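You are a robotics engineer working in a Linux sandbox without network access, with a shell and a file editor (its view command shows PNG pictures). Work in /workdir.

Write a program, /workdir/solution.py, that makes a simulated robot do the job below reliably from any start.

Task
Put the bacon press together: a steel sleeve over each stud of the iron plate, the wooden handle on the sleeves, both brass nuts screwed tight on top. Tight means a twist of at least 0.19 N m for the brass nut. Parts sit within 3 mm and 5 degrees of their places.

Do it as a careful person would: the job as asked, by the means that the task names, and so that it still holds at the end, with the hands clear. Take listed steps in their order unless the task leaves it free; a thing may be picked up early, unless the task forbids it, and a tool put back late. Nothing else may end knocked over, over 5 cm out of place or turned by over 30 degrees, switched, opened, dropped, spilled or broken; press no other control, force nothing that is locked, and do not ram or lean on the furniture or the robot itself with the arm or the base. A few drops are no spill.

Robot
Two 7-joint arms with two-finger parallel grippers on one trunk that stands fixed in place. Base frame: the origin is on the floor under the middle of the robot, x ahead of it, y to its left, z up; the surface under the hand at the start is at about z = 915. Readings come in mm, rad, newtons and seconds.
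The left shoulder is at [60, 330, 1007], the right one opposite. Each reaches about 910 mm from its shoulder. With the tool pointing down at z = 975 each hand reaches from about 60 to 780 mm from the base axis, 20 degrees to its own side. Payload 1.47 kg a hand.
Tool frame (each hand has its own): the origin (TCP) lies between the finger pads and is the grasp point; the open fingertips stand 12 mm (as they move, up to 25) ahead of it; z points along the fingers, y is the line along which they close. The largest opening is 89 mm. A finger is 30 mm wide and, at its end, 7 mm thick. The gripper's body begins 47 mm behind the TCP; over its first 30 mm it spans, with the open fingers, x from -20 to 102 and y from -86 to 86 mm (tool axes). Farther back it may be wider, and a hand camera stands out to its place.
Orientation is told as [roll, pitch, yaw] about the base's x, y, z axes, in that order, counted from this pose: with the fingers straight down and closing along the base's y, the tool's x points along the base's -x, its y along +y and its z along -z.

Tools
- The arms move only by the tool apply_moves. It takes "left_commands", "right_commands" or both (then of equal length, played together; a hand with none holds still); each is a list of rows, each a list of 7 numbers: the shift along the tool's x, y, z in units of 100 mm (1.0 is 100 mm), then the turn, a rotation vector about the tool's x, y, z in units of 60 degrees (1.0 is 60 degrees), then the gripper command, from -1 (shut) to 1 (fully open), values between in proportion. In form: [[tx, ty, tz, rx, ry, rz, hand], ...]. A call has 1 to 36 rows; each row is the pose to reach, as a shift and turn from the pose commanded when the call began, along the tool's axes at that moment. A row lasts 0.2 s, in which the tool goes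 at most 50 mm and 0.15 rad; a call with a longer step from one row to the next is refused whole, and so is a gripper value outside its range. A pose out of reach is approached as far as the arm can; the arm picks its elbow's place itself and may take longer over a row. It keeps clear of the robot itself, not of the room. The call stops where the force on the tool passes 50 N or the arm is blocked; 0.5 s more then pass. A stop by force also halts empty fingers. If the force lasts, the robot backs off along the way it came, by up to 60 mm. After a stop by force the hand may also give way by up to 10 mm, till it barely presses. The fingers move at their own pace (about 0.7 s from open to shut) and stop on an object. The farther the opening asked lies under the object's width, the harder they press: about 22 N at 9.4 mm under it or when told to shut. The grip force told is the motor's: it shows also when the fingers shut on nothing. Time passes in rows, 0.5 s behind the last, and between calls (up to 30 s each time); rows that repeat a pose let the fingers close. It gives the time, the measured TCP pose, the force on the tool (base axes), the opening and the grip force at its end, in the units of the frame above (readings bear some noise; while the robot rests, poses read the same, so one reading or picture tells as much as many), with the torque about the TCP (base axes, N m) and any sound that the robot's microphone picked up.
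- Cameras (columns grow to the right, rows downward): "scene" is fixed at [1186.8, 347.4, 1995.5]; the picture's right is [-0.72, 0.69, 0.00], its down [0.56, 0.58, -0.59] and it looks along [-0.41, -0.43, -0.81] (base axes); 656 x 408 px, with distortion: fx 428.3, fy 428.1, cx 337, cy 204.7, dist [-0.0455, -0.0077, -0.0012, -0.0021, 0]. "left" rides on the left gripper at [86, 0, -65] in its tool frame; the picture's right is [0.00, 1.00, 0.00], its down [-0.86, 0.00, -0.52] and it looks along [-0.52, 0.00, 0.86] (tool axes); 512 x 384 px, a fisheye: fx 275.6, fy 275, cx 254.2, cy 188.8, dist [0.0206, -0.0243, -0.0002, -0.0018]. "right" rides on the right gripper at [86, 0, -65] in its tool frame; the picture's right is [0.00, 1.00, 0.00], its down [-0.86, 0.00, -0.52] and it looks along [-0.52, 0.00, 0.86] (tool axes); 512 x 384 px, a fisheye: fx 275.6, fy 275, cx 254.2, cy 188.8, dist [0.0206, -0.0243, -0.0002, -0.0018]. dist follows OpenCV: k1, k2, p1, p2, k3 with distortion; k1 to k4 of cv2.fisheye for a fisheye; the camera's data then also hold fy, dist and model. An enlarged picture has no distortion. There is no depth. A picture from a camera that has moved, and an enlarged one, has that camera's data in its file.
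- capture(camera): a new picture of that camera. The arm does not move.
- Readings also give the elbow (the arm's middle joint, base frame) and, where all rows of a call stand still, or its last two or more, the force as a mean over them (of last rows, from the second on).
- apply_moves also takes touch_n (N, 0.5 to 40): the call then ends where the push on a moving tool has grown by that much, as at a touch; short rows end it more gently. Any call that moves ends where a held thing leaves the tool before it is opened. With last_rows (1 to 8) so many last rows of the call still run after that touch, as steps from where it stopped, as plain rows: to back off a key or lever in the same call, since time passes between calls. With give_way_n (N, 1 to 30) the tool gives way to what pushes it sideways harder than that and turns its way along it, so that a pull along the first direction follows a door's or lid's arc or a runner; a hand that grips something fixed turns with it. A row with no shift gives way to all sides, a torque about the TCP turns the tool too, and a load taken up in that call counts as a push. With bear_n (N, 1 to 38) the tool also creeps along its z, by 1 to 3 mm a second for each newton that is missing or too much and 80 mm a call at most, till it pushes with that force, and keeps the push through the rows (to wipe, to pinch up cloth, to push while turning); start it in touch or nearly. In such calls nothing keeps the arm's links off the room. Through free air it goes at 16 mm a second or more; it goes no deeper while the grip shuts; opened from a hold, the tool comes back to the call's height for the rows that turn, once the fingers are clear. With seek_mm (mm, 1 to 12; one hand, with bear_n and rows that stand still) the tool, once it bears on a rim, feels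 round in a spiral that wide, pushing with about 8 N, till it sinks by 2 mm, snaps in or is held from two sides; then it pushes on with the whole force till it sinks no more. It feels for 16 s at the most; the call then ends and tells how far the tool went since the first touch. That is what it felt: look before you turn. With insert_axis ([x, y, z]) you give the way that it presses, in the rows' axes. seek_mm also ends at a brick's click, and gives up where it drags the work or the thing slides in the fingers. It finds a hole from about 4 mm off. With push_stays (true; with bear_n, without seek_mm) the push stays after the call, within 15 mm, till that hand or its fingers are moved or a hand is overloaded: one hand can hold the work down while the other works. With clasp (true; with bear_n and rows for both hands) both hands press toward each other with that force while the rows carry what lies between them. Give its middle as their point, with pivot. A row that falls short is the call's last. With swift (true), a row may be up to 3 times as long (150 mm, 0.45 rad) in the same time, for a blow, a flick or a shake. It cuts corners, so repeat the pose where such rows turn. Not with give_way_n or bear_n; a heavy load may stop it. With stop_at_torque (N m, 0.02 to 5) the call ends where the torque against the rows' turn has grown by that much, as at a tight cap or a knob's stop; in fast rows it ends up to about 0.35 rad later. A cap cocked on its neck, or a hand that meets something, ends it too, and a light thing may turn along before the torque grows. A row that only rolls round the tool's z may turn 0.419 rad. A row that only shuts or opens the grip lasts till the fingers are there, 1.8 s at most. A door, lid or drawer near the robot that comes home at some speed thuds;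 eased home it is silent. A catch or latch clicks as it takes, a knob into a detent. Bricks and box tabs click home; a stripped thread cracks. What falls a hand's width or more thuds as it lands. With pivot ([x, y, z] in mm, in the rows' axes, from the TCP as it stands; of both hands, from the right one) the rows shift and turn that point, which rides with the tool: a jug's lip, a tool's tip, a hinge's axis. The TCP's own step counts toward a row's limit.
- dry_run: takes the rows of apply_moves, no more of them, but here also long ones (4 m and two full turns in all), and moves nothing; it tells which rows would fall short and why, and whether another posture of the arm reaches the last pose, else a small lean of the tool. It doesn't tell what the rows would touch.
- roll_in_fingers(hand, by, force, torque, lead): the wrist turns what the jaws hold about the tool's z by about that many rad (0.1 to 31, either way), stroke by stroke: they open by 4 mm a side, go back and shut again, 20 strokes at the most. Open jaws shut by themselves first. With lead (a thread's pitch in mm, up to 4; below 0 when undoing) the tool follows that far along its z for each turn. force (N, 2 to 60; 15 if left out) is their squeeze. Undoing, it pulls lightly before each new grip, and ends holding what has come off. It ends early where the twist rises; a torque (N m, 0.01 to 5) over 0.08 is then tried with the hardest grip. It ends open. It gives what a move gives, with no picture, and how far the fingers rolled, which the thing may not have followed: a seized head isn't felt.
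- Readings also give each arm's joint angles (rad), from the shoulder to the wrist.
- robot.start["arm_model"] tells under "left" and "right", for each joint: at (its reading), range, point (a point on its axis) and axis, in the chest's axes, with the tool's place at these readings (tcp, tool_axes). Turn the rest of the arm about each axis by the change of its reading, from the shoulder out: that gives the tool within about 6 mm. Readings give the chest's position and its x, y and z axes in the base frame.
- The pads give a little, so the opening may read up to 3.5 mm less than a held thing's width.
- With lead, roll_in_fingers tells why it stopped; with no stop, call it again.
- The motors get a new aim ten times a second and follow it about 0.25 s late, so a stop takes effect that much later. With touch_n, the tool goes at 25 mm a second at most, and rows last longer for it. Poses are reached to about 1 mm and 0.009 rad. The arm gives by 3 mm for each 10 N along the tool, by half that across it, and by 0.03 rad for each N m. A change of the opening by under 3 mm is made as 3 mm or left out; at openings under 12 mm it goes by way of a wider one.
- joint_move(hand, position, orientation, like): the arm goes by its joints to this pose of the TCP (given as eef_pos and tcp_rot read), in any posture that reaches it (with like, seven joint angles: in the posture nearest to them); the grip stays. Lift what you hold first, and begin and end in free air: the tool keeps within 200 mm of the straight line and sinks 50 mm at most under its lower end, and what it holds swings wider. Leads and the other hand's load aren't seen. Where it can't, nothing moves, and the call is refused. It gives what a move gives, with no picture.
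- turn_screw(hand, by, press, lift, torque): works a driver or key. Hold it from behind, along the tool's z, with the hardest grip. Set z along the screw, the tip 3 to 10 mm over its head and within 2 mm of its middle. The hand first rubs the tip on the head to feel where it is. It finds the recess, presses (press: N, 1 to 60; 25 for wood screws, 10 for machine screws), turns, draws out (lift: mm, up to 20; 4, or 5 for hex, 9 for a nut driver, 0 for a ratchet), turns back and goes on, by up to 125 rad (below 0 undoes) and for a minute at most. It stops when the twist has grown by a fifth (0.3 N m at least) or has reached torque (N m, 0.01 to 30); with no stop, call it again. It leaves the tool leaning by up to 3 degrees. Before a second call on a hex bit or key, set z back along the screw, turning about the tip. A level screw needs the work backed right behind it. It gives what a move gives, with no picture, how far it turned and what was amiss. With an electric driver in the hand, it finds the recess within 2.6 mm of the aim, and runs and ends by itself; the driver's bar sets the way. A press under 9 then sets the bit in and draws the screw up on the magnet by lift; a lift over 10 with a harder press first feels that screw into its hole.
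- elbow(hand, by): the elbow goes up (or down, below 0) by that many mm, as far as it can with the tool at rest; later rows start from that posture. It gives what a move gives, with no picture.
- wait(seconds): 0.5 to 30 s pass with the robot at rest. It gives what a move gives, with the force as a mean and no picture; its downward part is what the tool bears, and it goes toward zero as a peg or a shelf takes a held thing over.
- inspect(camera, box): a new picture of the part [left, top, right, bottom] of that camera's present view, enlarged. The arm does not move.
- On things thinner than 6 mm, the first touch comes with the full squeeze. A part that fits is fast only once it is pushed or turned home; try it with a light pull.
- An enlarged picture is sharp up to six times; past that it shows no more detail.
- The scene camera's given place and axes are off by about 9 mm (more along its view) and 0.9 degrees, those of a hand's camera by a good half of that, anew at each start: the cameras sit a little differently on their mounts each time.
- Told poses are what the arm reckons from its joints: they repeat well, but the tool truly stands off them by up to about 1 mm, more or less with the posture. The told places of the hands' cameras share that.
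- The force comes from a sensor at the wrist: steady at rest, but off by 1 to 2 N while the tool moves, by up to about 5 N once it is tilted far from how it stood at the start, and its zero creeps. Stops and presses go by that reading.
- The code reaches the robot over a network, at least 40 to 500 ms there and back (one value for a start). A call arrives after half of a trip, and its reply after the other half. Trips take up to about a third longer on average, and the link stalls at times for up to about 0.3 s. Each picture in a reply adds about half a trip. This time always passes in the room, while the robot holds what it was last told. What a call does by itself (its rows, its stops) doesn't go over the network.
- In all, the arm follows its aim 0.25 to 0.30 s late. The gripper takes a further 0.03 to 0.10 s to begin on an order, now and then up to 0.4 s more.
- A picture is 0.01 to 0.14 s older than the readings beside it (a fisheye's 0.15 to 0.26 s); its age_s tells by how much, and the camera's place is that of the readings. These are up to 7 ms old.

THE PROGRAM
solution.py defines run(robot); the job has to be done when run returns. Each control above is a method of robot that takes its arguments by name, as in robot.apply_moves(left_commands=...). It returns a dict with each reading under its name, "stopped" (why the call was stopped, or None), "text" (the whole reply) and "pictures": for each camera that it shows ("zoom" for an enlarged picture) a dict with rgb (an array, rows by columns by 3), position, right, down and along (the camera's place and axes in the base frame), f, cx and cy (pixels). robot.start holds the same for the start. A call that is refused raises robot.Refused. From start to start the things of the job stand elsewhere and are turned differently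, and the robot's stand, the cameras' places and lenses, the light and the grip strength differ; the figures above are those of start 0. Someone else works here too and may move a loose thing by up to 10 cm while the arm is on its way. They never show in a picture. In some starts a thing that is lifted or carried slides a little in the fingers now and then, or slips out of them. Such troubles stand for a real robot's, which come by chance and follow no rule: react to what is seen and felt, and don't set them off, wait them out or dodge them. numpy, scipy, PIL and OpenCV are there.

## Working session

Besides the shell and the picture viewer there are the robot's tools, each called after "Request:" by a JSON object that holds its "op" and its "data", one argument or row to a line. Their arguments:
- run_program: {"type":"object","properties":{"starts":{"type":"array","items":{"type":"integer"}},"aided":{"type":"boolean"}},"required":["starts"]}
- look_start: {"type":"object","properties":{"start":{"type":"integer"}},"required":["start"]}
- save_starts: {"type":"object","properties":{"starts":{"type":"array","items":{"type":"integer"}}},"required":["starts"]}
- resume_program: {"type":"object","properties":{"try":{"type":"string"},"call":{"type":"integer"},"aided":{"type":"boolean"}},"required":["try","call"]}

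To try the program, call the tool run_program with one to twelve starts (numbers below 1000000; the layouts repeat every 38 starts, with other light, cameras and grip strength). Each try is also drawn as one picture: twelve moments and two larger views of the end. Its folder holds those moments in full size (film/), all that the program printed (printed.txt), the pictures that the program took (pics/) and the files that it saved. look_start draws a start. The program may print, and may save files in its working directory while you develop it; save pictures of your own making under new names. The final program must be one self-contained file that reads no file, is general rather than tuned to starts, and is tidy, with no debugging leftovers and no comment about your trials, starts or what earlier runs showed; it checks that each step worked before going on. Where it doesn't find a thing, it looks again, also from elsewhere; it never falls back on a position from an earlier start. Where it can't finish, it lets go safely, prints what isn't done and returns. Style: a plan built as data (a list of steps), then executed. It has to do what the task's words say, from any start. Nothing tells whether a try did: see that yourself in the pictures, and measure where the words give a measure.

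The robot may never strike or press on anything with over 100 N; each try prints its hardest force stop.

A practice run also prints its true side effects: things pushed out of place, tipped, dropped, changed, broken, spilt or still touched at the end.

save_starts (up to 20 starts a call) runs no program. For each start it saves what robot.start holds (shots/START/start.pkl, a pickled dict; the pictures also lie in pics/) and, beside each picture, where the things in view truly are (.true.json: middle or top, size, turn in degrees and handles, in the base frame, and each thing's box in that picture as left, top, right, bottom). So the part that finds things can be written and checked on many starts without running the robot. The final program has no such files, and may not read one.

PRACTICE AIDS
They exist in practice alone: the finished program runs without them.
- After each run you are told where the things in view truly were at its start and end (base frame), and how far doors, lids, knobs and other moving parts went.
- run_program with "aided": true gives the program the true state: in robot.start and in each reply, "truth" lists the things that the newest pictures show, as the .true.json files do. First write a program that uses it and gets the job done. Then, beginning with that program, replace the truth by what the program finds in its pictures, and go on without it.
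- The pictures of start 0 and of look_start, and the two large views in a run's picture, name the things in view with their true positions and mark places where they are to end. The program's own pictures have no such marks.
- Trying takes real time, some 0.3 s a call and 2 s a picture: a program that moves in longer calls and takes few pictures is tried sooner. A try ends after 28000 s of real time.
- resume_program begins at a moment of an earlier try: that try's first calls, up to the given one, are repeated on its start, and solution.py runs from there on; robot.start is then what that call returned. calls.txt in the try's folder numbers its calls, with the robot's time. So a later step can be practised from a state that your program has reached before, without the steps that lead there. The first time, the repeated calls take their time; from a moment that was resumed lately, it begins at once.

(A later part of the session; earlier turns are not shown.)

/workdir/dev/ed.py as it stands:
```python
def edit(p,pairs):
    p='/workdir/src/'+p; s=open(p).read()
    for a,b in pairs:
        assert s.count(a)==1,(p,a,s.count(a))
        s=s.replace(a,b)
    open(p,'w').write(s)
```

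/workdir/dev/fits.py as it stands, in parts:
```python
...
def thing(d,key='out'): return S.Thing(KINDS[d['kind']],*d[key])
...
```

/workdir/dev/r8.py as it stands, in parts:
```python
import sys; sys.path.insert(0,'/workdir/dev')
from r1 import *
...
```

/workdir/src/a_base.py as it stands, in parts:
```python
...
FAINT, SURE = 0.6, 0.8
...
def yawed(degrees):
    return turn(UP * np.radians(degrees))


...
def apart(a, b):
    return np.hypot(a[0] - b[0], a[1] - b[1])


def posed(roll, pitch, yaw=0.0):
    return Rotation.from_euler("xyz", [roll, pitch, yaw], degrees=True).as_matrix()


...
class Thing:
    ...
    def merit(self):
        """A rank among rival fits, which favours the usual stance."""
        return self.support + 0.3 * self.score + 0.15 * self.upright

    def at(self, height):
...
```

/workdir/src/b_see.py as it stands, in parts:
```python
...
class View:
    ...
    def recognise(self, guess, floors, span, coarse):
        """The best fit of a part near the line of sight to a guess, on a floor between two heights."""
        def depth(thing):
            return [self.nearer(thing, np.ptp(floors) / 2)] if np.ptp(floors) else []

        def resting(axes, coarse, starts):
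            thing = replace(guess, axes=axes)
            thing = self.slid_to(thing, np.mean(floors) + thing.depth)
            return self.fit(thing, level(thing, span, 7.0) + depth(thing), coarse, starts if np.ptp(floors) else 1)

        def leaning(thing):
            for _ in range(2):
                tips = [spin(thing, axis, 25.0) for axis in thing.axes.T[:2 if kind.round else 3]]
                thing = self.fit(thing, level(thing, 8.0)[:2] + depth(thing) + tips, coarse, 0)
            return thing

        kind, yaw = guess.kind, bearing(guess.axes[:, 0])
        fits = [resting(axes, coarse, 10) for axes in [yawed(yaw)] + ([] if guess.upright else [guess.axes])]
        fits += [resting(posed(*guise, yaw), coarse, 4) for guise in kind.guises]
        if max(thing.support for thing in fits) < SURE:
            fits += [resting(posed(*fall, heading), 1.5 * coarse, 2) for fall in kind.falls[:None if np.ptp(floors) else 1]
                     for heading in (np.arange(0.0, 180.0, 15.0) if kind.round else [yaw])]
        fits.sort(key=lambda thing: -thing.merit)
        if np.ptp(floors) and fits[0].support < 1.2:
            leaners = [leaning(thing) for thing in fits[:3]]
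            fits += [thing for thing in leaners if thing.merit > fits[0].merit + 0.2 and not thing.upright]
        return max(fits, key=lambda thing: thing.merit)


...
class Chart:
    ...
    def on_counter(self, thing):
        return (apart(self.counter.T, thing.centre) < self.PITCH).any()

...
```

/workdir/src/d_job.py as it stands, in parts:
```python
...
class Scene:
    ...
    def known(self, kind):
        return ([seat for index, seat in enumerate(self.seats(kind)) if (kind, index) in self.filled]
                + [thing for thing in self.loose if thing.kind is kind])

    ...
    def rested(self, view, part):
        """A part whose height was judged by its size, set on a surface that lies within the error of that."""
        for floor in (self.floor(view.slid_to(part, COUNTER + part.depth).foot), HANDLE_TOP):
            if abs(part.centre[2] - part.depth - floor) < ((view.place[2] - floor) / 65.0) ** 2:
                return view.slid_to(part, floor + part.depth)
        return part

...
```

```bash
cd /workdir; cat src/d_job.py; cat dev/build.py dev/ed.py dev/summ.py
```

```text
# The job

STATIONS = [("left", [390.0, 190.0, 1190.0], 0.0), ("right", [390.0, -190.0, 1190.0], 0.0),
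            ("left", [570.0, 170.0, 1170.0], 5.0), ("right", [570.0, -170.0, 1170.0], -5.0),
            ("left", [520.0, 0.0, 1150.0], 90.0), ("right", [520.0, 0.0, 1150.0], -90.0),
            ("left", [520.0, 360.0, 1170.0], 30.0), ("right", [520.0, -360.0, 1170.0], -30.0)]
CALIBRATION_VIEWS = [(50.0, 0.0, [40.0, 0.0, 190.0]), (50.0, 0.0, [0.0, 0.0, 110.0]),
                     (110.0, 0.0, [10.0, 45.0, 110.0]), (110.0, 0.0, [10.0, -45.0, 110.0]),
                     (180.0, 0.0, [0.0, 0.0, 110.0]), (180.0, 25.0, [0.0, 0.0, 120.0]),
                     (180.0, 0.0, [60.0, 0.0, 110.0]), (240.0, 0.0, [0.0, 0.0, 110.0])]
ROLLS = [(12.0, 0.36), (12.0, 0.36), (12.0, 0.36), (7.0, 0.36), (4.0, 0.26), (6.0, 0.26), (12.0, 0.23)]
CARRY_STEP = 18.0
HANDIEST = [430.0, 0.0]


class Scene:
    """What is known of the counter: the plate, which of its seats are filled, the loose parts and the bare places."""

    def __init__(self, filled=()):
        self.plate, self.filled, self.loose = None, set(filled), []
        self.bare = np.zeros(Chart.GROUND.shape[:2], bool)

    def mounted(self, kind):
        return sum(other is kind for other, _ in self.filled)

    def missing(self, kind):
        return kind.count > self.mounted(kind) + sum(thing.kind is kind for thing in self.loose)

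    def seats(self, kind):
        offsets = [] if not self.plate else [STUD_OFFSET, -STUD_OFFSET] if kind.round else [0.0]
        return [Thing(kind, self.plate.centre + offset * self.plate.axes[:, 0], self.plate.axes).at(kind.seat)
                for offset in offsets]

    def free_seats(self, kind):
        return [seat for index, seat in enumerate(self.seats(kind)) if (kind, index) not in self.filled]

    def known(self, kind):
        return ([seat for index, seat in enumerate(self.seats(kind)) if (kind, index) in self.filled]
                + [thing for thing in self.loose if thing.kind is kind])

    def fill(self, part):
        """Count a part as mounted if it is at a seat."""
        for index, seat in enumerate(self.seats(part.kind)):
            if part.upright and apart(part.centre, seat.centre) < 14.0 and abs(part.centre[2] - seat.centre[2]) < 12.0:
                self.filled.add((part.kind, index))
                return True
        return False

    def over_plate(self, point):
        return self.plate and (np.abs((point - self.plate.centre) @ self.plate.axes)[:2] < [86.0, 54.0]).all()

    def floor(self, point):
        return COUNTER + PLATE.height if self.over_plate(point) else COUNTER

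    def rested(self, view, part):
        """A part whose height was judged by its size, set on a surface that lies within the error of that."""
        for floor in (self.floor(view.slid_to(part, COUNTER + part.depth).foot), HANDLE_TOP):
            if abs(part.centre[2] - part.depth - floor) < ((view.place[2] - floor) / 65.0) ** 2:
                return view.slid_to(part, floor + part.depth)
        return part

    def standing(self, apart_from=None):
        """Points that fill everything known to stand above the plate's top."""
        clouds = [thing.cloud() for kind in PARTS for thing in self.known(kind) if thing is not apart_from]
        studs = [np.linspace(seat.at(COUNTER).centre, seat.at(STUD_TIP).centre, 16) for seat in self.seats(SLEEVE)]
        return np.vstack(clouds + studs + [np.zeros((1, 3))])

    def obstacles(self, part):
        return np.vstack([self.standing(part)] + ([] if self.over_plate(part.foot) else [self.plate.cloud()]))

    def spots(self, kind, stance):
        """Places on bare counter where a part may be set down, the handiest first."""
        free = Chart.GROUND[::15, ::15][Chart.shrunk(self.bare, kind.length / 2 + 30.0)[::15, ::15]]
        nearest = sorted(free, key=lambda place: apart(place, HANDIEST))[:12]
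        return [spot.at(COUNTER + spot.depth) for spot in (Thing(kind, place, stance) for place in nearest)]


class Job:
    def __init__(self, robot):
        self.robot = robot
        self.hands = {side: Hand(robot, side) for side in ("left", "right")}
        self.scene, self.stale = Scene(), True
        self.stations, self.refuge, self.failed_grips = list(STATIONS), None, []

    def use(self, hand):
        for other in self.hands.values():
            if other is not hand:
                other.park()
        hand.get_ready()
        return hand

    # Looking round

    def survey(self):
        """Look from one station after another until everything is accounted for."""
        scene = Scene(self.scene.filled)
        for station in self.stations:
            self.scan(scene, *station)
            if scene.plate and not any(scene.missing(kind) for kind in PARTS):
                break
        note('survey', [(t.kind.name, t.centre, round(t.score, 2), t.upright) for t in [scene.plate] + scene.loose if t], 'filled', [(k.name, i) for k, i in scene.filled])  #D
        if not scene.plate:
            raise Mishap("the plate is nowhere to be seen")
        self.scene, self.stale = scene, False

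    def scan(self, scene, side, tcp, heading):
        hand = self.use(self.hands[side])
        hand.go(np.array(tcp), tool_axes(heading), opening=0.0)
        view = hand.capture()
        chart = Chart(view, hand.sees(Chart.GROUND))
        scene.bare |= chart.bare
        scene.plate = scene.plate or self.find_plate(view, chart)
        for kind in PARTS:
            if scene.missing(kind) and self.refuge and self.refuge.kind is kind:
                self.check_seats(scene, hand, kind)
            if scene.missing(kind) and (scene.plate or not scene.filled):
                self.find_parts(scene, hand, view, chart, kind)

    def find_plate(self, view, chart):
        """The plate, with its ends named as before."""
        way = self.scene.plate.axes[:, 0] if self.scene.plate else np.array([0.0, 1.0, 0.0])
        for guess in chart.patches(PLATE):
            plate = view.fit(guess.at(COUNTER + PLATE.height / 2), level(guess, 16.0, 6.0), 2.0)
            note('  plate', plate.centre, plate.score, plate.support)  #D
            if plate.score > 1.4:
                return plate if plate.axes[:, 0] @ way > 0.0 else replace(plate, axes=yawed(180.0) @ plate.axes)
        return None

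    def check_seats(self, scene, hand, kind):
        """See whether a part that got away has landed at a seat; only a slanting view tells its height."""
        for seat in scene.free_seats(kind):
            if hand.sees(seat.cloud()).all() and elevation(hand.camera()[0] - seat.centre) < 70.0:
                view = hand.look(seat, 15.0)
                found = view.fit(seat, level(seat, 6.0, 3.0) + [view.nearer(seat, 6.0)], 0.6 if kind.round else 1.2)
                note('  seat', kind.name, found.centre, round(found.score, 2), round(found.support, 2), truth(found))  #D
                if found.score > SURE and found.support > 0.2:
                    scene.fill(found)

    def find_parts(self, scene, hand, view, chart, kind):
        """Look closely at each place where a picture hints at a part."""
        if kind is SLEEVE:
            specks = [speck for speck in chart.specks() if not view.hides(scene.standing(), speck.centre)][:14]
            guesses = [view.recognise(speck, [scene.floor(speck.centre)], 18.0, 1.5) for speck in specks]
            note('  specks', [(g.centre[:2].round(), round(g.score, 2), round(g.support, 2), g.upright) for g in guesses if g.score > 0.5])  #D
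            guesses = [guess for guess in guesses if guess.score > 0.55 and chart.on_counter(guess)]
            guesses = [replace(guess, axes=np.eye(3)) for guess in sorted(guesses, key=lambda g: -g.support)[:6]]
        else:
            guesses = chart.patches(kind)
        floors = [COUNTER - 18.0, kind.seat - kind.height / 2 + 10.0]
        for guess in guesses:
            if scene.missing(kind) and not any(view.hides(thing.cloud(), guess.centre) for thing in scene.known(kind)):
                close = hand.look(guess, 25.0)
                found = close.recognise(guess, floors, 15.0, 0.9 if kind.round else 1.8)
                note('  found', kind.name, found.centre, round(found.score, 2), round(found.support, 2), euler(found.axes), truth(found))  #D
                if found.credible and not scene.fill(found):
                    found = scene.rested(close, found)
                    if chart.on_counter(found) and all(apart(found.centre, t.centre) > 17.0 for t in scene.known(kind)):
                        scene.loose.append(found)

    def calibrate(self, side):
        """Find how the camera sits on a hand from views of one round part."""
        hand, scene = self.hands[side], Scene()
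        for station in (station for station in STATIONS if station[0] == side):
            self.scan(scene, *station)
            marks = [thing for thing in scene.loose if thing.kind.round and thing.upright]
            if marks:
                break
        else:
            raise Mishap(f"the {side} camera sees no round part")
        mark = min(marks, key=lambda thing: abs(apart(thing.centre, hand.shoulder) - 430.0))
        face = UP * mark.kind.height / 2
        mark, top = mark.at(COUNTER + face[2]), COUNTER + mark.kind.height
        sightings, stands, misses = [], [], []
        for heading, lean, offset in CALIBRATION_VIEWS:
            axes = tool_axes(hand.azimuth(mark.centre) + hand.sign * heading, lean)
            hand.go(hand.drawn_in(mark.centre + face - axes @ offset, axes), axes)
            span, reading = 20.0 if len(sightings) < 2 else 10.0, hand.tcp - hand.bias
            view = hand.look(mark, span + 4.0)
            stands.append((hand.axes, view.lens["position"] - reading))
            found = view.fit(mark, level(mark, span) + [view.nearer(mark, span)], 0.7)
            if found.score > SURE:
                sightings.append((view, view.project(found.centre + face)))
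                hand.fix, point, misses = bundle(sightings, np.r_[mark.centre[:2], top])
                mark = replace(mark, centre=point - face)
        hand.align(stands)
        note('calibrated', side, mark.kind.name, mark.centre, hand.fix[:3], np.degrees(hand.fix[3:]), len(sightings), np.std(misses), 'mount', hand.mount, 'bias', hand.bias)  #D
        if len(sightings) < 6 or np.std(misses) > 0.6:
            hand.fix = np.zeros(6)
            raise Mishap(f"the {side} camera's views do not agree")

    # Fetching and fitting a part

    def fit(self, kind, number):
        """See to it that so many parts of a kind are on the studs."""
        for _ in range(7):
            if self.stale:
                self.survey()
            if self.scene.mounted(kind) >= number:
                return
            self.stale = True
            hand, part, planned, target = self.choose(kind)
            self.scene.loose.remove(part)
            part = self.hover(hand, part, planned)
            grip = min(grips_on(part), key=planned.unlike, default=None)
            if not grip or grip.unlike(planned) > 0.25:
                note(' REPLAN', grip and grip.unlike(planned))  #D
                self.scene.loose.append(part)
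                self.stale = False
                continue
            self.refuge = replace(part, axes=grip.axes @ grip.held.axes)
            self.pick(hand, self.refuge, grip)
            if target.centre[2] == kind.seat:
                self.mount(hand, target)
                self.stale = False
            else:
                self.set_down(hand, target)
        raise Mishap(f"the {kind.name} is not on the studs")

    def choose(self, kind):
        """The easiest way to bring a part to a seat, or else to a spot from where that can be done."""
        ways = [way for part in self.scene.loose if part.kind is kind
                for hand in self.hands.values() for way in self.ways(hand, part)]
        if not ways:
            raise Mishap(f"no {kind.name} is in sight and within reach")
        cost, *way = min(ways, key=lambda way: way[0])
        note('choose', kind.name, 'cost', round(cost, 1), way[0].side, way[1].centre, 'tool', euler(way[2].axes @ DOWN), 'held', way[2].held.centre, 'open', round(way[2].opening), '->', way[3].centre, euler(way[3].axes), 'tool', euler(pose_for(way[2].held, way[3])[1] @ DOWN))  #D
        return way

    def ways(self, hand, part):
        """Each grip and target that a hand can manage with a part, after its cost."""
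        obstacles, routes = self.scene.obstacles(part), {}
        for grip in grips_on(part):
            lifted = grip.tcp + carried(part).centre - part.centre
            poses = [(tcp, grip.axes) for tcp in (grip.tcp, hand.backed_off(grip.tcp, grip.axes), lifted)]
            cost = hand.strain(poses) + grip.cost
            if cost == np.inf:
                continue
            cost += crowding(grip.tcp, grip.axes, grip.opening, obstacles)
            cost += 6.0 * sum(apart(grip.tcp, other.tcp) < 20.0 and abs(grip.axes[:, 1] @ other.axes[:, 1]) > 0.85
                              for other in self.failed_grips)
            if grip.manner not in routes:
                routes[grip.manner] = sorted(self.routes(hand, part, grip), key=lambda route: route[0])[:24]
            for extra, target in routes[grip.manner]:
                swing = hand.wrist_at(*pose_for(grip.held, target)) - hand.wrist_at(grip.tcp, grip.axes)
                extra += abs(swing) / 150.0 + apart(part.centre, target.centre) / 400.0
                yield cost + extra, hand, part, grip, target

    def routes(self, hand, part, grip):
        """Costs and targets for a part in a grip: free seats if it can go there, and else spots on the counter."""
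        def reachable(places, step):
            for place, yaw in product(places, np.arange(0.0, 360.0, step)):
                target = replace(place, axes=yawed(yaw) @ place.axes)
                strain = hand.strain([pose_for(grip.held, thing) for thing in (target, carried(target))])
                if strain < np.inf:
                    yield strain, target

        seats = self.scene.free_seats(part.kind) if grip.for_studs else []
        obstacles = np.vstack([self.scene.standing(part), self.scene.plate.cloud()])
        return list(reachable(seats, 20.0 if part.kind.round else 180.0)) or [
            (10.0 + strain + crowding(*pose_for(grip.held, spot), grip.opening, obstacles)
             + apart(spot.centre, HANDIEST) / 50.0, spot)
            for strain, spot in reachable(self.scene.spots(part.kind, grip.stance), 30.0)]

    def failed(self, grip, reason):
        """The mishap of a grip that came to nothing; the next try looks from elsewhere and grips otherwise."""
        self.failed_grips.append(grip)
        self.stations.append(self.stations.pop(0))
        return Mishap(reason)

    def hover(self, hand, part, grip):
        """The part as it shows from close by, just before it is gripped."""
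        self.use(hand).go(hand.backed_off(grip.tcp, grip.axes), grip.axes, opening=grip.opening)
        view, floor = hand.look(part, 16.0), part.foot[2]
        seen = view.recognise(part, [floor - 10.0, floor + 10.0], 12.0, 0.7 if part.kind.round else 1.4)
        note(' hover', seen.centre, euler(seen.axes), seen.score, seen.support, truth(seen))  #D
        if not seen.credible:
            raise self.failed(grip, f"the {part.kind.name} is no longer where it was")
        return self.scene.rested(view, seen)

    def pick(self, hand, part, grip):
        """Feel the way down to a part, take it and lift it."""
        kind = part.kind
        hand.go(hand.drawn_in(hand.backed_off(grip.tcp, grip.axes), grip.axes), grip.axes)
        if hand.move(grip.tcp, grip.axes, step=2.5, touch_n=4.0) and np.linalg.norm(hand.tcp - grip.tcp) > 3.0:
            raise self.failed(grip, f"the fingers met something on their way to the {kind.name}")
        hand.set_opening(0.0)
        if abs(hand.width + 1.0 + SPARE - grip.opening) > 3.0:
            raise self.failed(grip, f"the fingers did not close on the {kind.name}")
        if grip.for_studs:
            seen = hand.look(part, 8.0).fit(part, level(part, 4.0, 2.0), 0.4)
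            note(' gripped', (seen.centre - part.centre) @ hand.axes, seen.score, seen.support, 'in hand', (seen.centre - hand.tcp) @ hand.axes)  #D
            part = seen if seen.score > SURE else part
        hand.take(part)
        hand.go(hand.tcp + carried(part).centre - part.centre, hand.axes, step=CARRY_STEP)

    def check_hold(self, hand):
        """Measure again how the part lies in the fingers."""
        view = hand.look(hand.load(), 12.0)
        part, across = hand.load(), hand.axes[:, 1]
        seen = view.fit(part, level(part, 1.0, 0.5), 0.3)
        note(' hold', (seen.centre - part.centre) @ hand.axes, seen.score, part.score)  #D
        freedoms = [shift(np.cross(across, unit(view.place - part.centre)), 12.0), shift(across, 0.0),
                    view.nearer(part, 10.0), spin(part, across, 25.0)]
        slid = view.fit(view.fit(part, freedoms, 0.7), [(twist, 0.6) for twist, _ in freedoms], 0.3)
        if slid.score > seen.score + 0.1:
            note(' slid', (slid.centre - part.centre) @ hand.axes, np.degrees(Rotation.from_matrix(part.axes.T @ slid.axes).as_rotvec()), slid.score)  #D
            seen = slid
        if seen.score < FAINT:
            raise Mishap(f"the {part.kind.name} cannot be made out in the fingers")
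        hand.take(seen)

    def mount(self, hand, seat):
        """Put the held part over the stud or studs, lower it to its seat and see that it stays there."""
        kind = seat.kind
        for _ in range(3):
            seat = self.aim(hand, seat)
            if self.lower(hand, seat):
                break
            hand.raise_load()
        else:
            raise Mishap(f"the {kind.name} does not go down on the stud")
        seat = replace(seat, centre=hand.load().at(kind.seat).centre)
        hand.release()
        seen = hand.look(seat, 10.0).fit(seat, level(seat, 3.0, 2.0), 0.5 if kind.round else 1.0)
        note(' confirm', seen.centre - seat.centre, seen.score, seen.support, truth(seen))  #D
        if seen.score < FAINT or not self.scene.fill(seen):
            raise Mishap(f"the {kind.name} is not to be seen at its seat")

    def aim(self, hand, seat):
        """The seat as this hand's camera finds it from close by, beside the part that it holds."""
        kind = seat.kind
        tcp, axes = pose_for(hand.held, carried(seat))
        across = axes[:, 1]
        back = unit(np.cross(across, UP))
        asides = [tcp + 22.0 * back] if kind.round else [tcp + 42.0 * back + s * 40.0 * across for s in (1, -1)]
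        aside = max(asides, key=lambda place: hand.slack(place, axes))
        hand.go(hand.drawn_in(aside, axes), axes, step=CARRY_STEP)
        tips = []
        for offset in [0.0] if kind.round else [STUD_OFFSET, -STUD_OFFSET]:
            guess = Thing(STUD, seat.centre + offset * seat.axes[:, 0], np.eye(3)).at(STUD_TIP)
            stud = hand.look(guess, 10.0).fit(guess, level(guess, 11.0), 0.45)
            note(' stud', stud.centre - guess.centre, stud.score, stud.support)  #D
            if stud.score < SURE:
                raise Mishap("the stud is not where it was")
            tips.append(stud.centre)
        note(' spacing', apart(tips[0], tips[-1]))  #D
        self.check_hold(hand)
        axes = seat.axes if kind.round else yawed(bearing(tips[0] - tips[1]))
        return Thing(kind, np.mean(tips, axis=0), axes).at(kind.seat)

    def lower(self, hand, seat):
        """Thread the held part on by feel; tells whether it came to rest on its seat."""
        kind = seat.kind
        home, axes = pose_for(hand.held, seat)
        rim = home + UP * (STUD_TIP - kind.seat + kind.height / 2)
        hand.settle(rim + UP * 4.0, axes)
        note(' over', hand.tcp - rim)  #D
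        if hand.move(rim - UP * 4.5, axes, step=0.8, touch_n=4.0) and hand.tcp[2] > rim[2] - 3.0:
            note(' TOUCHED', hand.tcp - rim)  #D
            down = [float(value) for value in -hand.axes[2]]
            hand.rows([np.zeros(6)] * 3, bear_n=6.0, seek_mm=2.5, insert_axis=down)
            note(' SOUGHT', hand.tcp - rim)  #D
            if hand.tcp[2] > rim[2] - 3.0:
                return False
        for above, step, push in ((5.0, 4.0, 9.0), (-3.0, 0.8, 5.0)):
            if hand.tcp[2] > home[2] + above + 0.5:
                hand.move(np.r_[hand.tcp[:2], home[2] + above], step=step, touch_n=push)
        note(' seat depth', hand.tcp - home)  #D
        return hand.tcp[2] < home[2] + 2.5

    def set_down(self, hand, target):
        """Stand the held part on what is beneath a target."""
        hand.go(*pose_for(hand.held, carried(target)), step=CARRY_STEP)
        tcp, axes = pose_for(hand.held, target)
        if not hand.move(tcp + UP * 14.0, axes, step=5.0, touch_n=5.0):
            hand.move(tcp - UP * 6.0, axes, step=1.0, touch_n=3.5)
        note(' set down', hand.tcp - tcp)  #D
        hand.release()

    # Screwing a nut tight

    def tighten(self, index):
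        """Run a nut down until the wrist feels the twist, and see that it then sits on the handle."""
        if self.stale:
            self.survey()
        self.stale = True
        seat = self.scene.seats(NUT)[index]
        hand = self.use(min(self.hands.values(), key=lambda hand: apart(hand.shoulder, seat.centre)))
        heading = hand.azimuth(seat.centre) + 180.0
        nut = self.view_nut(hand, seat, heading)
        tcp, axes = hand.rolling_pose(nut, heading)
        hand.go(hand.drawn_in(hand.backed_off(tcp, axes), axes), axes, step=15.0)
        if hand.move(tcp, axes, step=3.0, touch_n=4.0):
            raise Mishap("the fingers met something on their way to the nut")
        for angle, twist in ROLLS:
            if hand.roll(nut, angle, twist):
                break
            nut = self.measure_nut(hand, nut, 6.0)
        else:
            raise Mishap("the nut does not come tight")
        hand.set_opening(NUT.width + SPARE)
        hand.withdraw()
        if self.view_nut(hand, nut, heading).centre[2] - NUT.height / 2 > HANDLE_TOP + 3.0:
            raise Mishap("the nut is stuck above the handle")
        self.stale = False

    def view_nut(self, hand, guess, heading):
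        """Measure a nut on its stud from nearly straight above."""
        axes = tool_axes(heading)
        hand.go(hand.drawn_in(guess.at(NUT.seat).centre - axes @ [60.0, 0.0, 56.0], axes), axes,
                opening=NUT.width + SPARE)
        return self.measure_nut(hand, guess, 13.0)

    def measure_nut(self, hand, guess, span):
        view = hand.look(guess, span + 4.0)
        nut = view.fit(guess, level(guess, span) + [view.nearer(guess, 0.7 * span)], 0.6)
        note(' nut', nut.centre, nut.score, nut.support, truth(nut))  #D
        if nut.score < SURE:
            raise Mishap("no nut is to be seen on the stud")
        return nut

    # Ending

    def let_go(self):
        """Set down what a hand still holds and draw the hands back."""
        self.stale = True
        for hand in self.hands.values():
            if hand.held:
                hand.raise_load()
                self.set_down(hand, self.refuge)
            if np.linalg.norm(hand.tcp - hand.home) > 10.0:
                hand.set_opening(max(hand.width, HANDLE.width + SPARE))
                hand.park()

    def clear(self):
        for hand in self.hands.values():
            hand.park()

    def attempt(self, title, action, *arguments):
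        """Try a step, and try it again after each mishap; tells whether it is done."""
        note('==', title)  #D
        for _ in range(TRIES):
            try:
                action(self, *arguments)
                return True
            except (Mishap, self.robot.Refused) as trouble:
                print(f"{title}: {trouble}")
            try:
                self.let_go()
            except (Mishap, self.robot.Refused) as trouble:
                print(f"letting go: {trouble}")
        return False


def bundle(sightings, guess):
    """A camera's offset on its mount, the place of a point of known height that it saw, and each view's miss."""
    def misses(values):
        point = guess + values[6:]
        return np.ravel([(view.correct(values[:6]).project(point) - pixel) / view.scale(point)
                         for view, pixel in sightings])

    def residuals(values):
        return np.r_[misses(values) / 0.2, values / [4.0, 4.0, 8.0, 0.007, 0.007, 0.007, 30.0, 30.0, 0.5]]

    values = least_squares(residuals, np.zeros(9), x_scale=[1, 1, 1, 0.01, 0.01, 0.01, 1, 1, 1]).x
    return values[:6], guess + values[6:], misses(values)


TRIES = 6
PLAN = [
    ("calibrate the left camera", Job.calibrate, "left"),
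    ("calibrate the right camera", Job.calibrate, "right"),
    ("find the plate and the parts", Job.survey),
    ("put a sleeve over the first stud", Job.fit, SLEEVE, 1),
    ("put a sleeve over the second stud", Job.fit, SLEEVE, 2),
    ("put the handle on the sleeves", Job.fit, HANDLE, 1),
    ("put the first nut on", Job.fit, NUT, 1),
    ("put the second nut on", Job.fit, NUT, 2),
    ("screw the first nut tight", Job.tighten, 0),
    ("screw the second nut tight", Job.tighten, 1),
]


def run(robot):
    job, undone = Job(robot), list(PLAN)
    while undone and job.attempt(*undone[0]):
        undone.pop(0)
    job.attempt("take the hands clear", Job.clear)
    if undone:
        print("Not done: " + "; ".join(step[0] for step in undone))
    else:
        print("The press is assembled and both nuts are tight.")
import sys
src=''.join(open('/workdir/src/'+f).read() for f in('a_base.py','b_see.py','c_hand.py','d_job.py'))
if 'final' in sys.argv:
    src=''.join(l for l in src.splitlines(True) if not l.rstrip().endswith('#D'))
else:
    src+='''

import time as _time
_T0=_time.time(); _LOG=[None]
np.set_printoptions(precision=2,suppress=True,linewidth=200,legacy='1.25')
def note(*a):
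    if _LOG[0] is None: _LOG[0]=open('log.txt','w')
    print('%4d'%(_time.time()-_T0),*[round(x,2) if isinstance(x,float) else x for x in a],file=_LOG[0],flush=True)
_print=print
def print(*a,**k):
    _print(*a,**k)
    if not k: note('PRINT',*a)
_TRUTH=[]
def euler(axes): return Rotation.from_matrix(axes).as_euler('xyz',degrees=True).round().astype(int)
import warnings as _w; _w.filterwarnings('ignore',message='Gimbal')
def truth(thing):
    T=[t for t in _TRUTH if thing.kind.name in t['name']]
    if not T: return ''
    t=min(T,key=lambda t:np.linalg.norm(np.array(t['centre'])-thing.centre))
    return 'TRUE',thing.centre-t['centre'],t['tilt'],t['yaw']
import pickle as _pickle, sys as _sys
_REC=[None]; _COUNT=[0]
class _Spy:
    def __init__(s,r): s._r=r; s.start=r.start; s.Refused=r.Refused
    def __getattr__(s,n):
        def call(**k):
            r=getattr(s._r,n)(**k)
            if r.get('truth'): _TRUTH[:]=r['truth']
            if n in('capture','inspect'):
                for p in r['pictures'].values(): p['number']=_COUNT[0]
                _COUNT[0]+=1
            for l in r['text'].splitlines():
                if 'sound' in l or 'thud' in l or 'crack' in l or 'click' in l: note('HEARD',l[:200])
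            return r
        return call
_fit=View.fit
def _spyfit(s,thing,freedoms,coarse,*a,**k):
    out=_fit(s,thing,freedoms,coarse,*a,**k)
    if 'model' not in s.lens or thing.kind is PLATE:
        if _REC[0] is None: _REC[0]=open('fits.pkl','wb')
        _pickle.dump(dict(n=s.lens.get('number'),by=_sys._getframe(1).f_code.co_name,place=s.place,axes=s.axes,kind=thing.kind.name,guess=(thing.centre,thing.axes),out=(out.centre,out.axes,out.score,out.support),truth=list(_TRUTH),freedoms=freedoms,coarse=coarse),_REC[0]); _REC[0].flush()
    return out
View.fit=_spyfit
_run=run
def run(robot):
    cv2.setNumThreads(1)
    _run(_Spy(robot))
    note('cpu',_time.process_time())
'''
    for f in sys.argv[1:]: src+='\n'+open(f).read()
open('/workdir/solution.py','w').write(src)
def edit(p,pairs):
    p='/workdir/src/'+p; s=open(p).read()
    for a,b in pairs:
        assert s.count(a)==1,(p,a,s.count(a))
        s=s.replace(a,b)
    open(p,'w').write(s)
import sys,glob,re,numpy as np
for d in sorted(glob.glob(f'/workdir/runs/{sys.argv[1]}_start*'),key=lambda d:int(d.split('start')[1])):
    L=open(d+'/log.txt').read().splitlines()
    rolls=[re.sub(r'.* roll ([\d.]+) ([\d.]+) .*\] ([\d.]+|None) (\d+|None) (.*)',lambda m:f"{m[2]}:{m[3]}"+('*' if 'torque asked' in m[5] else '' if m[5]=='None' else '?'+m[5][:40]),l) for l in L if ' roll ' in l]
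    J=np.array([[float(x) for x in re.search(r'J \[(.*?)\]',l)[1].split()] for l in L if ' J [' in l])
    print(d.split('/')[-1],'real',L[-1].split()[0],L[-1].split()[-1],'touch',sum('TOUCHED' in l for l in L),'slid',sum(' slid' in l for l in L),'j1max',np.abs(J[:,0]).max(),'j7max',np.abs(J[:,6]).max(),' '.join(rolls))
```

```bash
cd /workdir; cp -r src src_v27; cat > /tmp/e.py <<'EOF'
import sys; sys.path.insert(0,'/workdir/dev')
from ed import edit
edit('a_base.py',[
('''        """A rank among rival fits, which favours the usual stance."""
        return self.support + 0.3 * self.score + 0.15 * self.upright
''','''        """A rank among rival fits, which favours the usual stance and allows for the faint hub of an upturned nut."""
        return self.support + 0.3 * self.score + (0.15 if self.upright else 0.4 * self.plumb)
'''),
])
edit('b_see.py',[
('''        fits = [resting(axes, coarse, 10) for axes in [yawed(yaw)] + ([] if guess.upright else [guess.axes])]
        fits += [resting(posed(*guise, yaw), coarse, 4) for guise in kind.guises]
        if max(thing.support for thing in fits) < SURE:
            fits += [resting(posed(*fall, heading), 1.5 * coarse, 2) for fall in kind.falls[:None if np.ptp(floors) else 1]
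                     for heading in (np.arange(0.0, 180.0, 15.0) if kind.round else [yaw])]
''','''        stances = [yawed(yaw)] + [posed(*guise, yaw) for guise in kind.guises] + ([] if guess.upright else [guess.axes])
        fits = [resting(axes, coarse, 10) for axes in stances]
        if max(thing.support for thing in fits) < SURE:
            falls = kind.falls if np.ptp(floors) else kind.falls[:1]
            headings = np.arange(0.0, 180.0, 15.0) if kind.round else [yaw]
            fits += [resting(posed(*fall, heading), 1.5 * coarse, 2) for fall, heading in product(falls, headings)]
'''),
])
edit('d_job.py',[
('''                    found = scene.rested(close, found)
                    if chart.on_counter(found) and all(apart(found.centre, t.centre) > 17.0 for t in scene.known(kind)):
                        scene.loose.append(found)
''','''                    part = scene.rested(close, found)
                    floating = part is found and not (part.upright or part.plumb)
                    fresh = all(apart(part.centre, other.centre) > 17.0 for other in scene.known(kind))
                    if fresh and not floating and chart.on_counter(part):
                        scene.loose.append(part)
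'''),
])
EOF
python /tmp/e.py; python dev/build.py; python dev/build.py final; awk 'length>120' solution.py; python -m pyflakes solution.py; python dev/build.py; cat dev/r1.py; cat dev/r8.py; cat dev/chaos.py
```

```text
import sys,time; sys.path.insert(0,'/workdir/dev')
from fits import *
import cv2; cv2.setNumThreads(1)
np.set_printoptions(precision=1,suppress=True,linewidth=200)
def cases(run):
    seen=set()
    for d in fits(run):
        if d['n'] in seen or d['by'] not in('fit_as','pick','resting'): continue
        seen.add(d['n'])
        k=KINDS[d['kind']]; g=S.Thing(k,*d['guess'])
        T=[t for t in d['truth'] if k.name in t['name']]
        sight=S.unit(g.centre-d['place'])
        off=lambda t:np.linalg.norm(np.cross(np.array(t['centre'])-d['place'],sight))
        t=min(T,key=off) if T else None
        yield d,g,(t if t and off(t)<28 else None)
def redo(d,g):
    v=view(d); k=g.kind
    if d['by']=='pick': floors=[g.centre[2]-g.depth-10,g.centre[2]-g.depth+10]; return v,v.recognise(g,floors,12.0,0.7 if k.round else 1.4)
    return v,v.recognise(g,[S.COUNTER-18.0,k.seat-k.height/2+10.0],15.0,0.9 if k.round else 1.8)
def tilt(t): return np.degrees(np.arccos(np.clip(t.axes[2,2],-1,1)))
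if __name__=='__main__':
    ims=[];lab=[]
    for run in sys.argv[1:]:
        for d,g,t in cases(run):
            if not t or t['tilt']<3: continue
            t0=time.time(); v,f=redo(d,g)
            print(run,d['n'],d['by'],g.kind.name,'true tilt',t['tilt'],'| err',f.centre-t['centre'],'tilt %.0f sc %.2f sup %.2f'%(tilt(f),f.score,f.support),'%.1fs'%(time.time()-t0),flush=True)
            ims.append(draw(v,f)); lab.append(f"{run[4:]} {d['n']}")
    pickle.dump((ims,lab),open('/tmp/ims.pkl','wb'))
import sys; sys.path.insert(0,'/workdir/dev')
from r1 import *
from solution import *
for run in sys.argv[1:]:
    seen=set()
    for d in fits(run):
        if d['kind']!='nut' or d['by'] not in('fit_as','pick','resting') or d['n'] in seen: continue
        seen.add(d['n']); g=thing(d,'guess'); v=view(d)
        T=[t for t in d['truth'] if 'nut' in t['name'] and np.linalg.norm(np.cross(np.array(t['centre'])-v.place,unit(g.centre-v.place)))<14 and t['tilt'] in(0,180)]
        if not T: continue
        g=v.slid_to(g,T[0]['centre'][2]); R=[]
        for ax in(np.eye(3),posed(180,0)):
            t=replace(g,axes=ax); R.append(v.fit(t,level(t,14.)+[v.nearer(t,20.)],0.9,10))
        print(run,d['n'],T[0]['tilt'],'dist %d'%np.linalg.norm(v.place-g.centre),'up %.2f %.2f inv %.2f %.2f'%(R[0].score,R[0].support,R[1].score,R[1].support),'diff %.2f'%(R[1].support+.3*R[1].score-R[0].support-.3*R[0].score),flush=True)
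_aim=Job.aim; _left={'sleeve':2,'handle':1,'nut':2}; _rng=[None]
def _chaos_aim(self,hand,seat):
    kind=seat.kind
    if _rng[0] is None: _rng[0]=np.random.default_rng(int(self.robot.start['pictures']['scene']['rgb'].sum())%100000+SEED)
    rng=_rng[0]
    if _left[kind.name]>0 and rng.random()<0.8:
        _left[kind.name]-=1
        tcp,axes=pose_for(hand.held,carried(seat))
        back=unit(np.cross(axes[:,1],UP))
        aside=hand.drawn_in(tcp+(22.0 if kind.round else 42.0)*back+(0 if kind.round else 40*axes[:,1]),axes)
        d=apart(aside,hand.tcp); f=max(0.0,1-rng.uniform(0,130)/d)
        sw=Rotation.from_matrix(axes@hand.axes.T).as_rotvec()
        try: hand.go(hand.tcp+(aside-hand.tcp)*f,axes if f>0.6 else hand.axes,step=CARRY_STEP)
        except Mishap as e: note('chaos go',str(e)); raise
        note('CHAOS drop',kind.name,hand.load().centre,'seat',seat.centre)
        hand.held=None; hand.grip=np.clip((kind.width+8)/44.5-1,-1,1)
        d=unit(np.r_[(aside-hand.tcp)[:2],0]+1e-3)@hand.axes*0.18
        hand.rows([np.r_[d*k,0,0,0] for k in (0.5,1,1,1)])
        hand.capture(); note('CHAOS now',[(t['name'][-6:],t['centre'],t['tilt']) for t in _TRUTH if kind.name in t['name']])
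        raise Mishap('chaos')
    return _aim(self,hand,seat)
Job.aim=_chaos_aim
PLAN[:]=PLAN[:-2]
SEED=0
python3.13: No module named pyflakes
```

```bash
cd /workdir; ls runs | sed 's/_start/ /' | awk '{a[$1]=a[$1]" "$2} END{for(k in a) print k, a[k]}' | sort; grep -c . solution.py
```

```text
002  1
004  0
005  0
006  1 3
007  3
008  10 13
009  10
010  10
011  10
012  10
013  10
014  0 2 4 5
015  0 2 4 5
016  1 11 12 15 17 18 21 24 6 7 8 9
017  0 10 8
018  0 10 8
019  0 13 3 8
020  0
021  0 1 13 14 18 19 2 24 27 6 7 8
022  7
023  7
024  1
025  10 11 12 15 16 17 18 3 4 5 7 9
026  0 16 20 21 22 23 25 26
027  13 14 19 24
1096
```

Request:
{"op": "run_program", "data": {
  "starts": [41,42,43,47,49,50,53,54,55,58,60,63],
  "aided": true
}}

```text
start 41: the program ran to its end; ended at 868 s after 254 calls; force stops 0; side effects: none; picture: runs/028_start41/film.png
truly, at the start (base frame, mm): cast iron press plate middle [590.0, -43.0, 954.0], turned -89.0 degrees; steel sleeve middle [483.0, -140.0, 933.0], turned -106.0 degrees; steel sleeve middle [470.0, -65.0, 933.0], turned 173.0 degrees; wooden press handle middle [607.0, 188.0, 924.0], turned -98.0 degrees; brass nut middle [615.0, -217.0, 922.0], turned 100.0 degrees; brass nut middle [495.0, -273.0, 922.0], turned -88.0 degrees
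truly, at the end (base frame, mm): cast iron press plate middle [589.0, -45.0, 954.0], turned -88.0 degrees; steel sleeve middle [591.0, -90.0, 944.0], turned -105.0 degrees; steel sleeve middle [589.0, 0.0, 944.0], turned -175.0 degrees; wooden press handle middle [589.0, -45.0, 971.0], turned -88.0 degrees; brass nut middle [591.0, -90.0, 987.0], turned 85.0 degrees; brass nut middle [588.0, 0.0, 987.0], turned -88.0 degrees
The press is assembled and both nuts are tight.

start 42: the program ran to its end; ended at 1070 s after 338 calls; force stops 0; side effects: none; picture: runs/028_start42/film.png
truly, at the start (base frame, mm): cast iron press plate middle [549.0, -7.0, 954.0], turned -98.0 degrees; steel sleeve middle [648.0, 154.0, 933.0], turned -161.0 degrees; steel sleeve middle [491.0, 120.0, 933.0], turned 175.0 degrees; wooden press handle middle [546.0, 197.0, 924.0], turned -78.0 degrees; brass nut middle [422.0, -117.0, 922.0], turned -3.0 degrees; brass nut middle [771.0, -185.0, 922.0], turned -7.0 degrees
truly, at the end (base frame, mm): cast iron press plate middle [548.0, -9.0, 954.0], turned -98.0 degrees; steel sleeve middle [554.0, 36.0, 944.0], turned -171.0 degrees; steel sleeve middle [541.0, -53.0, 944.0], turned 166.0 degrees; wooden press handle middle [548.0, -9.0, 971.0], turned -98.0 degrees; brass nut middle [541.0, -53.0, 987.0], turned -18.0 degrees; brass nut middle [554.0, 36.0, 987.0], turned -7.0 degrees
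put the handle on the sleeves: the fingers did not close on the handle
The press is assembled and both nuts are tight.

start 43: the program ran to its end; ended at 1173 s after 472 calls; force stops 0; side effects: none; picture: runs/028_start43/film.png
truly, at the start (base frame, mm): cast iron press plate middle [568.0, -99.0, 954.0], turned -86.0 degrees; steel sleeve middle [673.0, -66.0, 933.0], turned 112.0 degrees; steel sleeve middle [451.0, -31.0, 933.0], turned -46.0 degrees; wooden press handle middle [574.0, 113.0, 924.0], turned -78.0 degrees; brass nut middle [453.0, 82.0, 922.0], turned 163.0 degrees; brass nut middle [400.0, -105.0, 922.0], turned 125.0 degrees
truly, at the end (base frame, mm): cast iron press plate middle [568.0, -99.0, 954.0], turned -86.0 degrees; steel sleeve middle [140.0, -86.0, 54.0], turned -16.0 degrees; steel sleeve middle [564.0, -55.0, 944.0], turned -65.0 degrees; wooden press handle middle [574.0, 113.0, 924.0], turned -78.0 degrees; brass nut middle [453.0, 82.0, 922.0], turned 163.0 degrees; brass nut middle [400.0, -105.0, 922.0], turned 125.0 degrees
put a sleeve over the second stud: the sleeve slipped out of the right hand
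put a sleeve over the second stud: the sleeve slipped out of the right hand
put a sleeve over the second stud: the sleeve slipped out of the right hand
put a sleeve over the second stud: no sleeve is in sight and within reach
put a sleeve over the second stud: no sleeve is in sight and within reach
put a sleeve over the second stud: the sleeve is no longer where it was
Not done: put a sleeve over the second stud; put the handle on the sleeves; put the first nut on; put the second nut on; screw the first nut tight; screw the second nut tight

start 47: the program ran to its end; ended at 884 s after 267 calls; force stops 0; side effects: none; picture: runs/028_start47/film.png
truly, at the start (base frame, mm): cast iron press plate middle [455.0, -74.0, 954.0], turned -71.0 degrees; steel sleeve middle [302.0, -2.0, 933.0], turned 133.0 degrees; steel sleeve middle [556.0, 220.0, 933.0], turned -103.0 degrees; wooden press handle middle [509.0, 118.0, 924.0], turned -75.0 degrees; brass nut middle [574.0, -104.0, 922.0], turned -27.0 degrees; brass nut middle [553.0, -252.0, 922.0], turned 159.0 degrees
truly, at the end (base frame, mm): cast iron press plate middle [455.0, -75.0, 954.0], turned -71.0 degrees; steel sleeve middle [440.0, -33.0, 944.0], turned 118.0 degrees; steel sleeve middle [469.0, -117.0, 944.0], turned -138.0 degrees; wooden press handle middle [456.0, -75.0, 971.0], turned -71.0 degrees; brass nut middle [470.0, -117.0, 987.0], turned -50.0 degrees; brass nut middle [440.0, -32.0, 987.0], turned 162.0 degrees
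truly, parts that move: cutlery drawer slides from 0 (shut) to 480 (open) mm: 0 at the start, 0 to 0 on the way, 0 at the end
The press is assembled and both nuts are tight.

start 49: the program ran to its end; ended at 770 s after 247 calls; force stops 0; side effects: none; picture: runs/028_start49/film.png
truly, at the start (base frame, mm): cast iron press plate middle [519.0, -79.0, 954.0], turned -86.0 degrees; steel sleeve middle [533.0, 68.0, 933.0], turned 63.0 degrees; steel sleeve middle [621.0, 126.0, 933.0], turned 11.0 degrees; wooden press handle middle [481.0, 161.0, 924.0], turned -91.0 degrees; brass nut middle [394.0, 58.0, 922.0], turned 137.0 degrees; brass nut middle [614.0, 52.0, 922.0], turned 10.0 degrees
truly, at the end (base frame, mm): cast iron press plate middle [518.0, -78.0, 954.0], turned -86.0 degrees; steel sleeve middle [516.0, -34.0, 944.0], turned 56.0 degrees; steel sleeve middle [521.0, -124.0, 944.0], turned -14.0 degrees; wooden press handle middle [519.0, -79.0, 971.0], turned -86.0 degrees; brass nut middle [521.0, -123.0, 987.0], turned 82.0 degrees; brass nut middle [516.0, -33.0, 987.0], turned -28.0 degrees
The press is assembled and both nuts are tight.

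start 50: the program ran to its end; ended at 905 s after 284 calls; force stops 0; side effects: none; picture: runs/028_start50/film.png
truly, at the start (base frame, mm): cast iron press plate middle [561.0, 75.0, 954.0], turned -95.0 degrees; steel sleeve middle [665.0, 333.0, 933.0], turned 179.0 degrees; steel sleeve middle [620.0, 369.0, 933.0], turned -130.0 degrees; wooden press handle middle [572.0, 254.0, 924.0], turned -111.0 degrees; brass nut middle [674.0, 169.0, 922.0], turned -21.0 degrees; brass nut middle [666.0, -23.0, 922.0], turned -100.0 degrees
truly, at the end (base frame, mm): cast iron press plate middle [562.0, 74.0, 954.0], turned -96.0 degrees; steel sleeve middle [566.0, 119.0, 944.0], turned 159.0 degrees; steel sleeve middle [557.0, 29.0, 944.0], turned -166.0 degrees; wooden press handle middle [561.0, 73.0, 971.0], turned -96.0 degrees; brass nut middle [566.0, 119.0, 987.0], turned -55.0 degrees; brass nut middle [557.0, 29.0, 987.0], turned -119.0 degrees
put the handle on the sleeves: the fingers did not close on the handle
The press is assembled and both nuts are tight.

start 53: the program ran to its end; ended at 821 s after 263 calls; force stops 0; side effects: none; picture: runs/028_start53/film.png
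truly, at the start (base frame, mm): cast iron press plate middle [554.0, -80.0, 954.0], turned -84.0 degrees; steel sleeve middle [454.0, 38.0, 933.0], turned -126.0 degrees; steel sleeve middle [553.0, 156.0, 933.0], turned 101.0 degrees; wooden press handle middle [654.0, 106.0, 924.0], turned -111.0 degrees; brass nut middle [529.0, 46.0, 922.0], turned 167.0 degrees; brass nut middle [660.0, -104.0, 922.0], turned 61.0 degrees
truly, at the end (base frame, mm): cast iron press plate middle [554.0, -82.0, 954.0], turned -85.0 degrees; steel sleeve middle [550.0, -37.0, 944.0], turned -141.0 degrees; steel sleeve middle [559.0, -127.0, 944.0], turned 70.0 degrees; wooden press handle middle [554.0, -82.0, 971.0], turned -85.0 degrees; brass nut middle [550.0, -37.0, 987.0], turned 123.0 degrees; brass nut middle [558.0, -127.0, 987.0], turned 31.0 degrees
truly, parts that move: cutlery drawer slides from 0 (shut) to 480 (open) mm: 0 at the start, 0 to 0 on the way, 0 at the end
The press is assembled and both nuts are tight.

start 54: the program ran to its end; ended at 856 s after 260 calls; force stops 0; side effects: none; picture: runs/028_start54/film.png
truly, at the start (base frame, mm): cast iron press plate middle [487.0, -66.0, 954.0], turned -92.0 degrees; steel sleeve middle [528.0, -214.0, 933.0], turned 154.0 degrees; steel sleeve middle [481.0, 195.0, 933.0], turned -149.0 degrees; wooden press handle middle [579.0, 147.0, 924.0], turned -48.0 degrees; brass nut middle [573.0, -213.0, 922.0], turned -117.0 degrees; brass nut middle [632.0, -241.0, 922.0], turned -28.0 degrees
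truly, at the end (base frame, mm): cast iron press plate middle [486.0, -66.0, 954.0], turned -92.0 degrees; steel sleeve middle [484.0, -111.0, 944.0], turned 164.0 degrees; steel sleeve middle [487.0, -21.0, 944.0], turned -166.0 degrees; wooden press handle middle [485.0, -67.0, 971.0], turned -92.0 degrees; brass nut middle [485.0, -111.0, 987.0], turned -130.0 degrees; brass nut middle [487.0, -21.0, 987.0], turned -20.0 degrees
truly, parts that move: cutlery drawer slides from 0 (shut) to 480 (open) mm: 0 at the start, 0 to 0 on the way, 0 at the end
The press is assembled and both nuts are tight.

start 55: the program ran to its end; ended at 868 s after 273 calls; force stops 0; side effects: none; picture: runs/028_start55/film.png
truly, at the start (base frame, mm): cast iron press plate middle [524.0, 37.0, 954.0], turned -90.0 degrees; steel sleeve middle [627.0, -37.0, 933.0], turned -174.0 degrees; steel sleeve middle [616.0, 5.0, 933.0], turned 118.0 degrees; wooden press handle middle [422.0, 232.0, 924.0], turned -103.0 degrees; brass nut middle [502.0, 174.0, 922.0], turned 50.0 degrees; brass nut middle [428.0, -218.0, 922.0], turned 169.0 degrees
truly, at the end (base frame, mm): cast iron press plate middle [524.0, 34.0, 954.0], turned -90.0 degrees; steel sleeve middle [525.0, -11.0, 944.0], turned -174.0 degrees; steel sleeve middle [525.0, 79.0, 944.0], turned 124.0 degrees; wooden press handle middle [525.0, 34.0, 971.0], turned -90.0 degrees; brass nut middle [524.0, 79.0, 987.0], turned 15.0 degrees; brass nut middle [524.0, -11.0, 987.0], turned 157.0 degrees
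put the handle on the sleeves: the handle slipped out of the left hand
The press is assembled and both nuts are tight.

start 58: the program ran to its end; ended at 1909 s after 383 calls; force stops 0; side effects: none; picture: runs/028_start58/film.png
truly, at the start (base frame, mm): cast iron press plate middle [605.0, -51.0, 954.0], turned -92.0 degrees; steel sleeve middle [625.0, 101.0, 933.0], turned 113.0 degrees; steel sleeve middle [657.0, 169.0, 933.0], turned -157.0 degrees; wooden press handle middle [528.0, 155.0, 924.0], turned -72.0 degrees; brass nut middle [699.0, -170.0, 922.0], turned -24.0 degrees; brass nut middle [541.0, -243.0, 922.0], turned 107.0 degrees
truly, at the end (base frame, mm): cast iron press plate middle [604.0, -54.0, 954.0], turned -93.0 degrees; steel sleeve middle [606.0, -10.0, 944.0], turned 105.0 degrees; steel sleeve middle [601.0, -99.0, 944.0], turned -179.0 degrees; wooden press handle middle [604.0, -55.0, 971.0], turned -93.0 degrees; brass nut middle [606.0, -10.0, 987.0], turned -30.0 degrees; brass nut middle [601.0, -99.0, 987.0], turned 82.0 degrees
screw the second nut tight: the nut does not come tight
screw the second nut tight: the nut does not come tight
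The press is assembled and both nuts are tight.

start 60: the program ran to its end; ended at 780 s after 260 calls; force stops 0; side effects: none; picture: runs/028_start60/film.png
truly, at the start (base frame, mm): cast iron press plate middle [499.0, 90.0, 954.0], turned -95.0 degrees; steel sleeve middle [527.0, 217.0, 933.0], turned -102.0 degrees; steel sleeve middle [342.0, 148.0, 933.0], turned -58.0 degrees; wooden press handle middle [493.0, 309.0, 924.0], turned -116.0 degrees; brass nut middle [569.0, -36.0, 922.0], turned 167.0 degrees; brass nut middle [492.0, -161.0, 922.0], turned -147.0 degrees
truly, at the end (base frame, mm): cast iron press plate middle [498.0, 91.0, 954.0], turned -95.0 degrees; steel sleeve middle [503.0, 136.0, 944.0], turned -118.0 degrees; steel sleeve middle [494.0, 46.0, 944.0], turned -59.0 degrees; wooden press handle middle [499.0, 90.0, 971.0], turned -95.0 degrees; brass nut middle [494.0, 46.0, 987.0], turned 153.0 degrees; brass nut middle [502.0, 136.0, 987.0], turned -150.0 degrees
truly, parts that move: cutlery drawer slides from 0 (shut) to 480 (open) mm: 0 at the start, 0 to 0 on the way, 0 at the end
The press is assembled and both nuts are tight.

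start 63: the program ran to its end; ended at 815 s after 261 calls; force stops 0; side effects: none; picture: runs/028_start63/film.png
truly, at the start (base frame, mm): cast iron press plate middle [479.0, 43.0, 954.0], turned -97.0 degrees; steel sleeve middle [321.0, 102.0, 933.0], turned -6.0 degrees; steel sleeve middle [574.0, 94.0, 933.0], turned -145.0 degrees; wooden press handle middle [446.0, 230.0, 924.0], turned -112.0 degrees; brass nut middle [305.0, -18.0, 922.0], turned 163.0 degrees; brass nut middle [404.0, -219.0, 922.0], turned -171.0 degrees
truly, at the end (base frame, mm): cast iron press plate middle [478.0, 44.0, 954.0], turned -99.0 degrees; steel sleeve middle [472.0, 0.0, 944.0], turned -3.0 degrees; steel sleeve middle [485.0, 89.0, 944.0], turned -148.0 degrees; wooden press handle middle [478.0, 43.0, 971.0], turned -99.0 degrees; brass nut middle [471.0, 0.0, 987.0], turned 119.0 degrees; brass nut middle [485.0, 89.0, 987.0], turned -174.0 degrees
The press is assembled and both nuts are tight.
```

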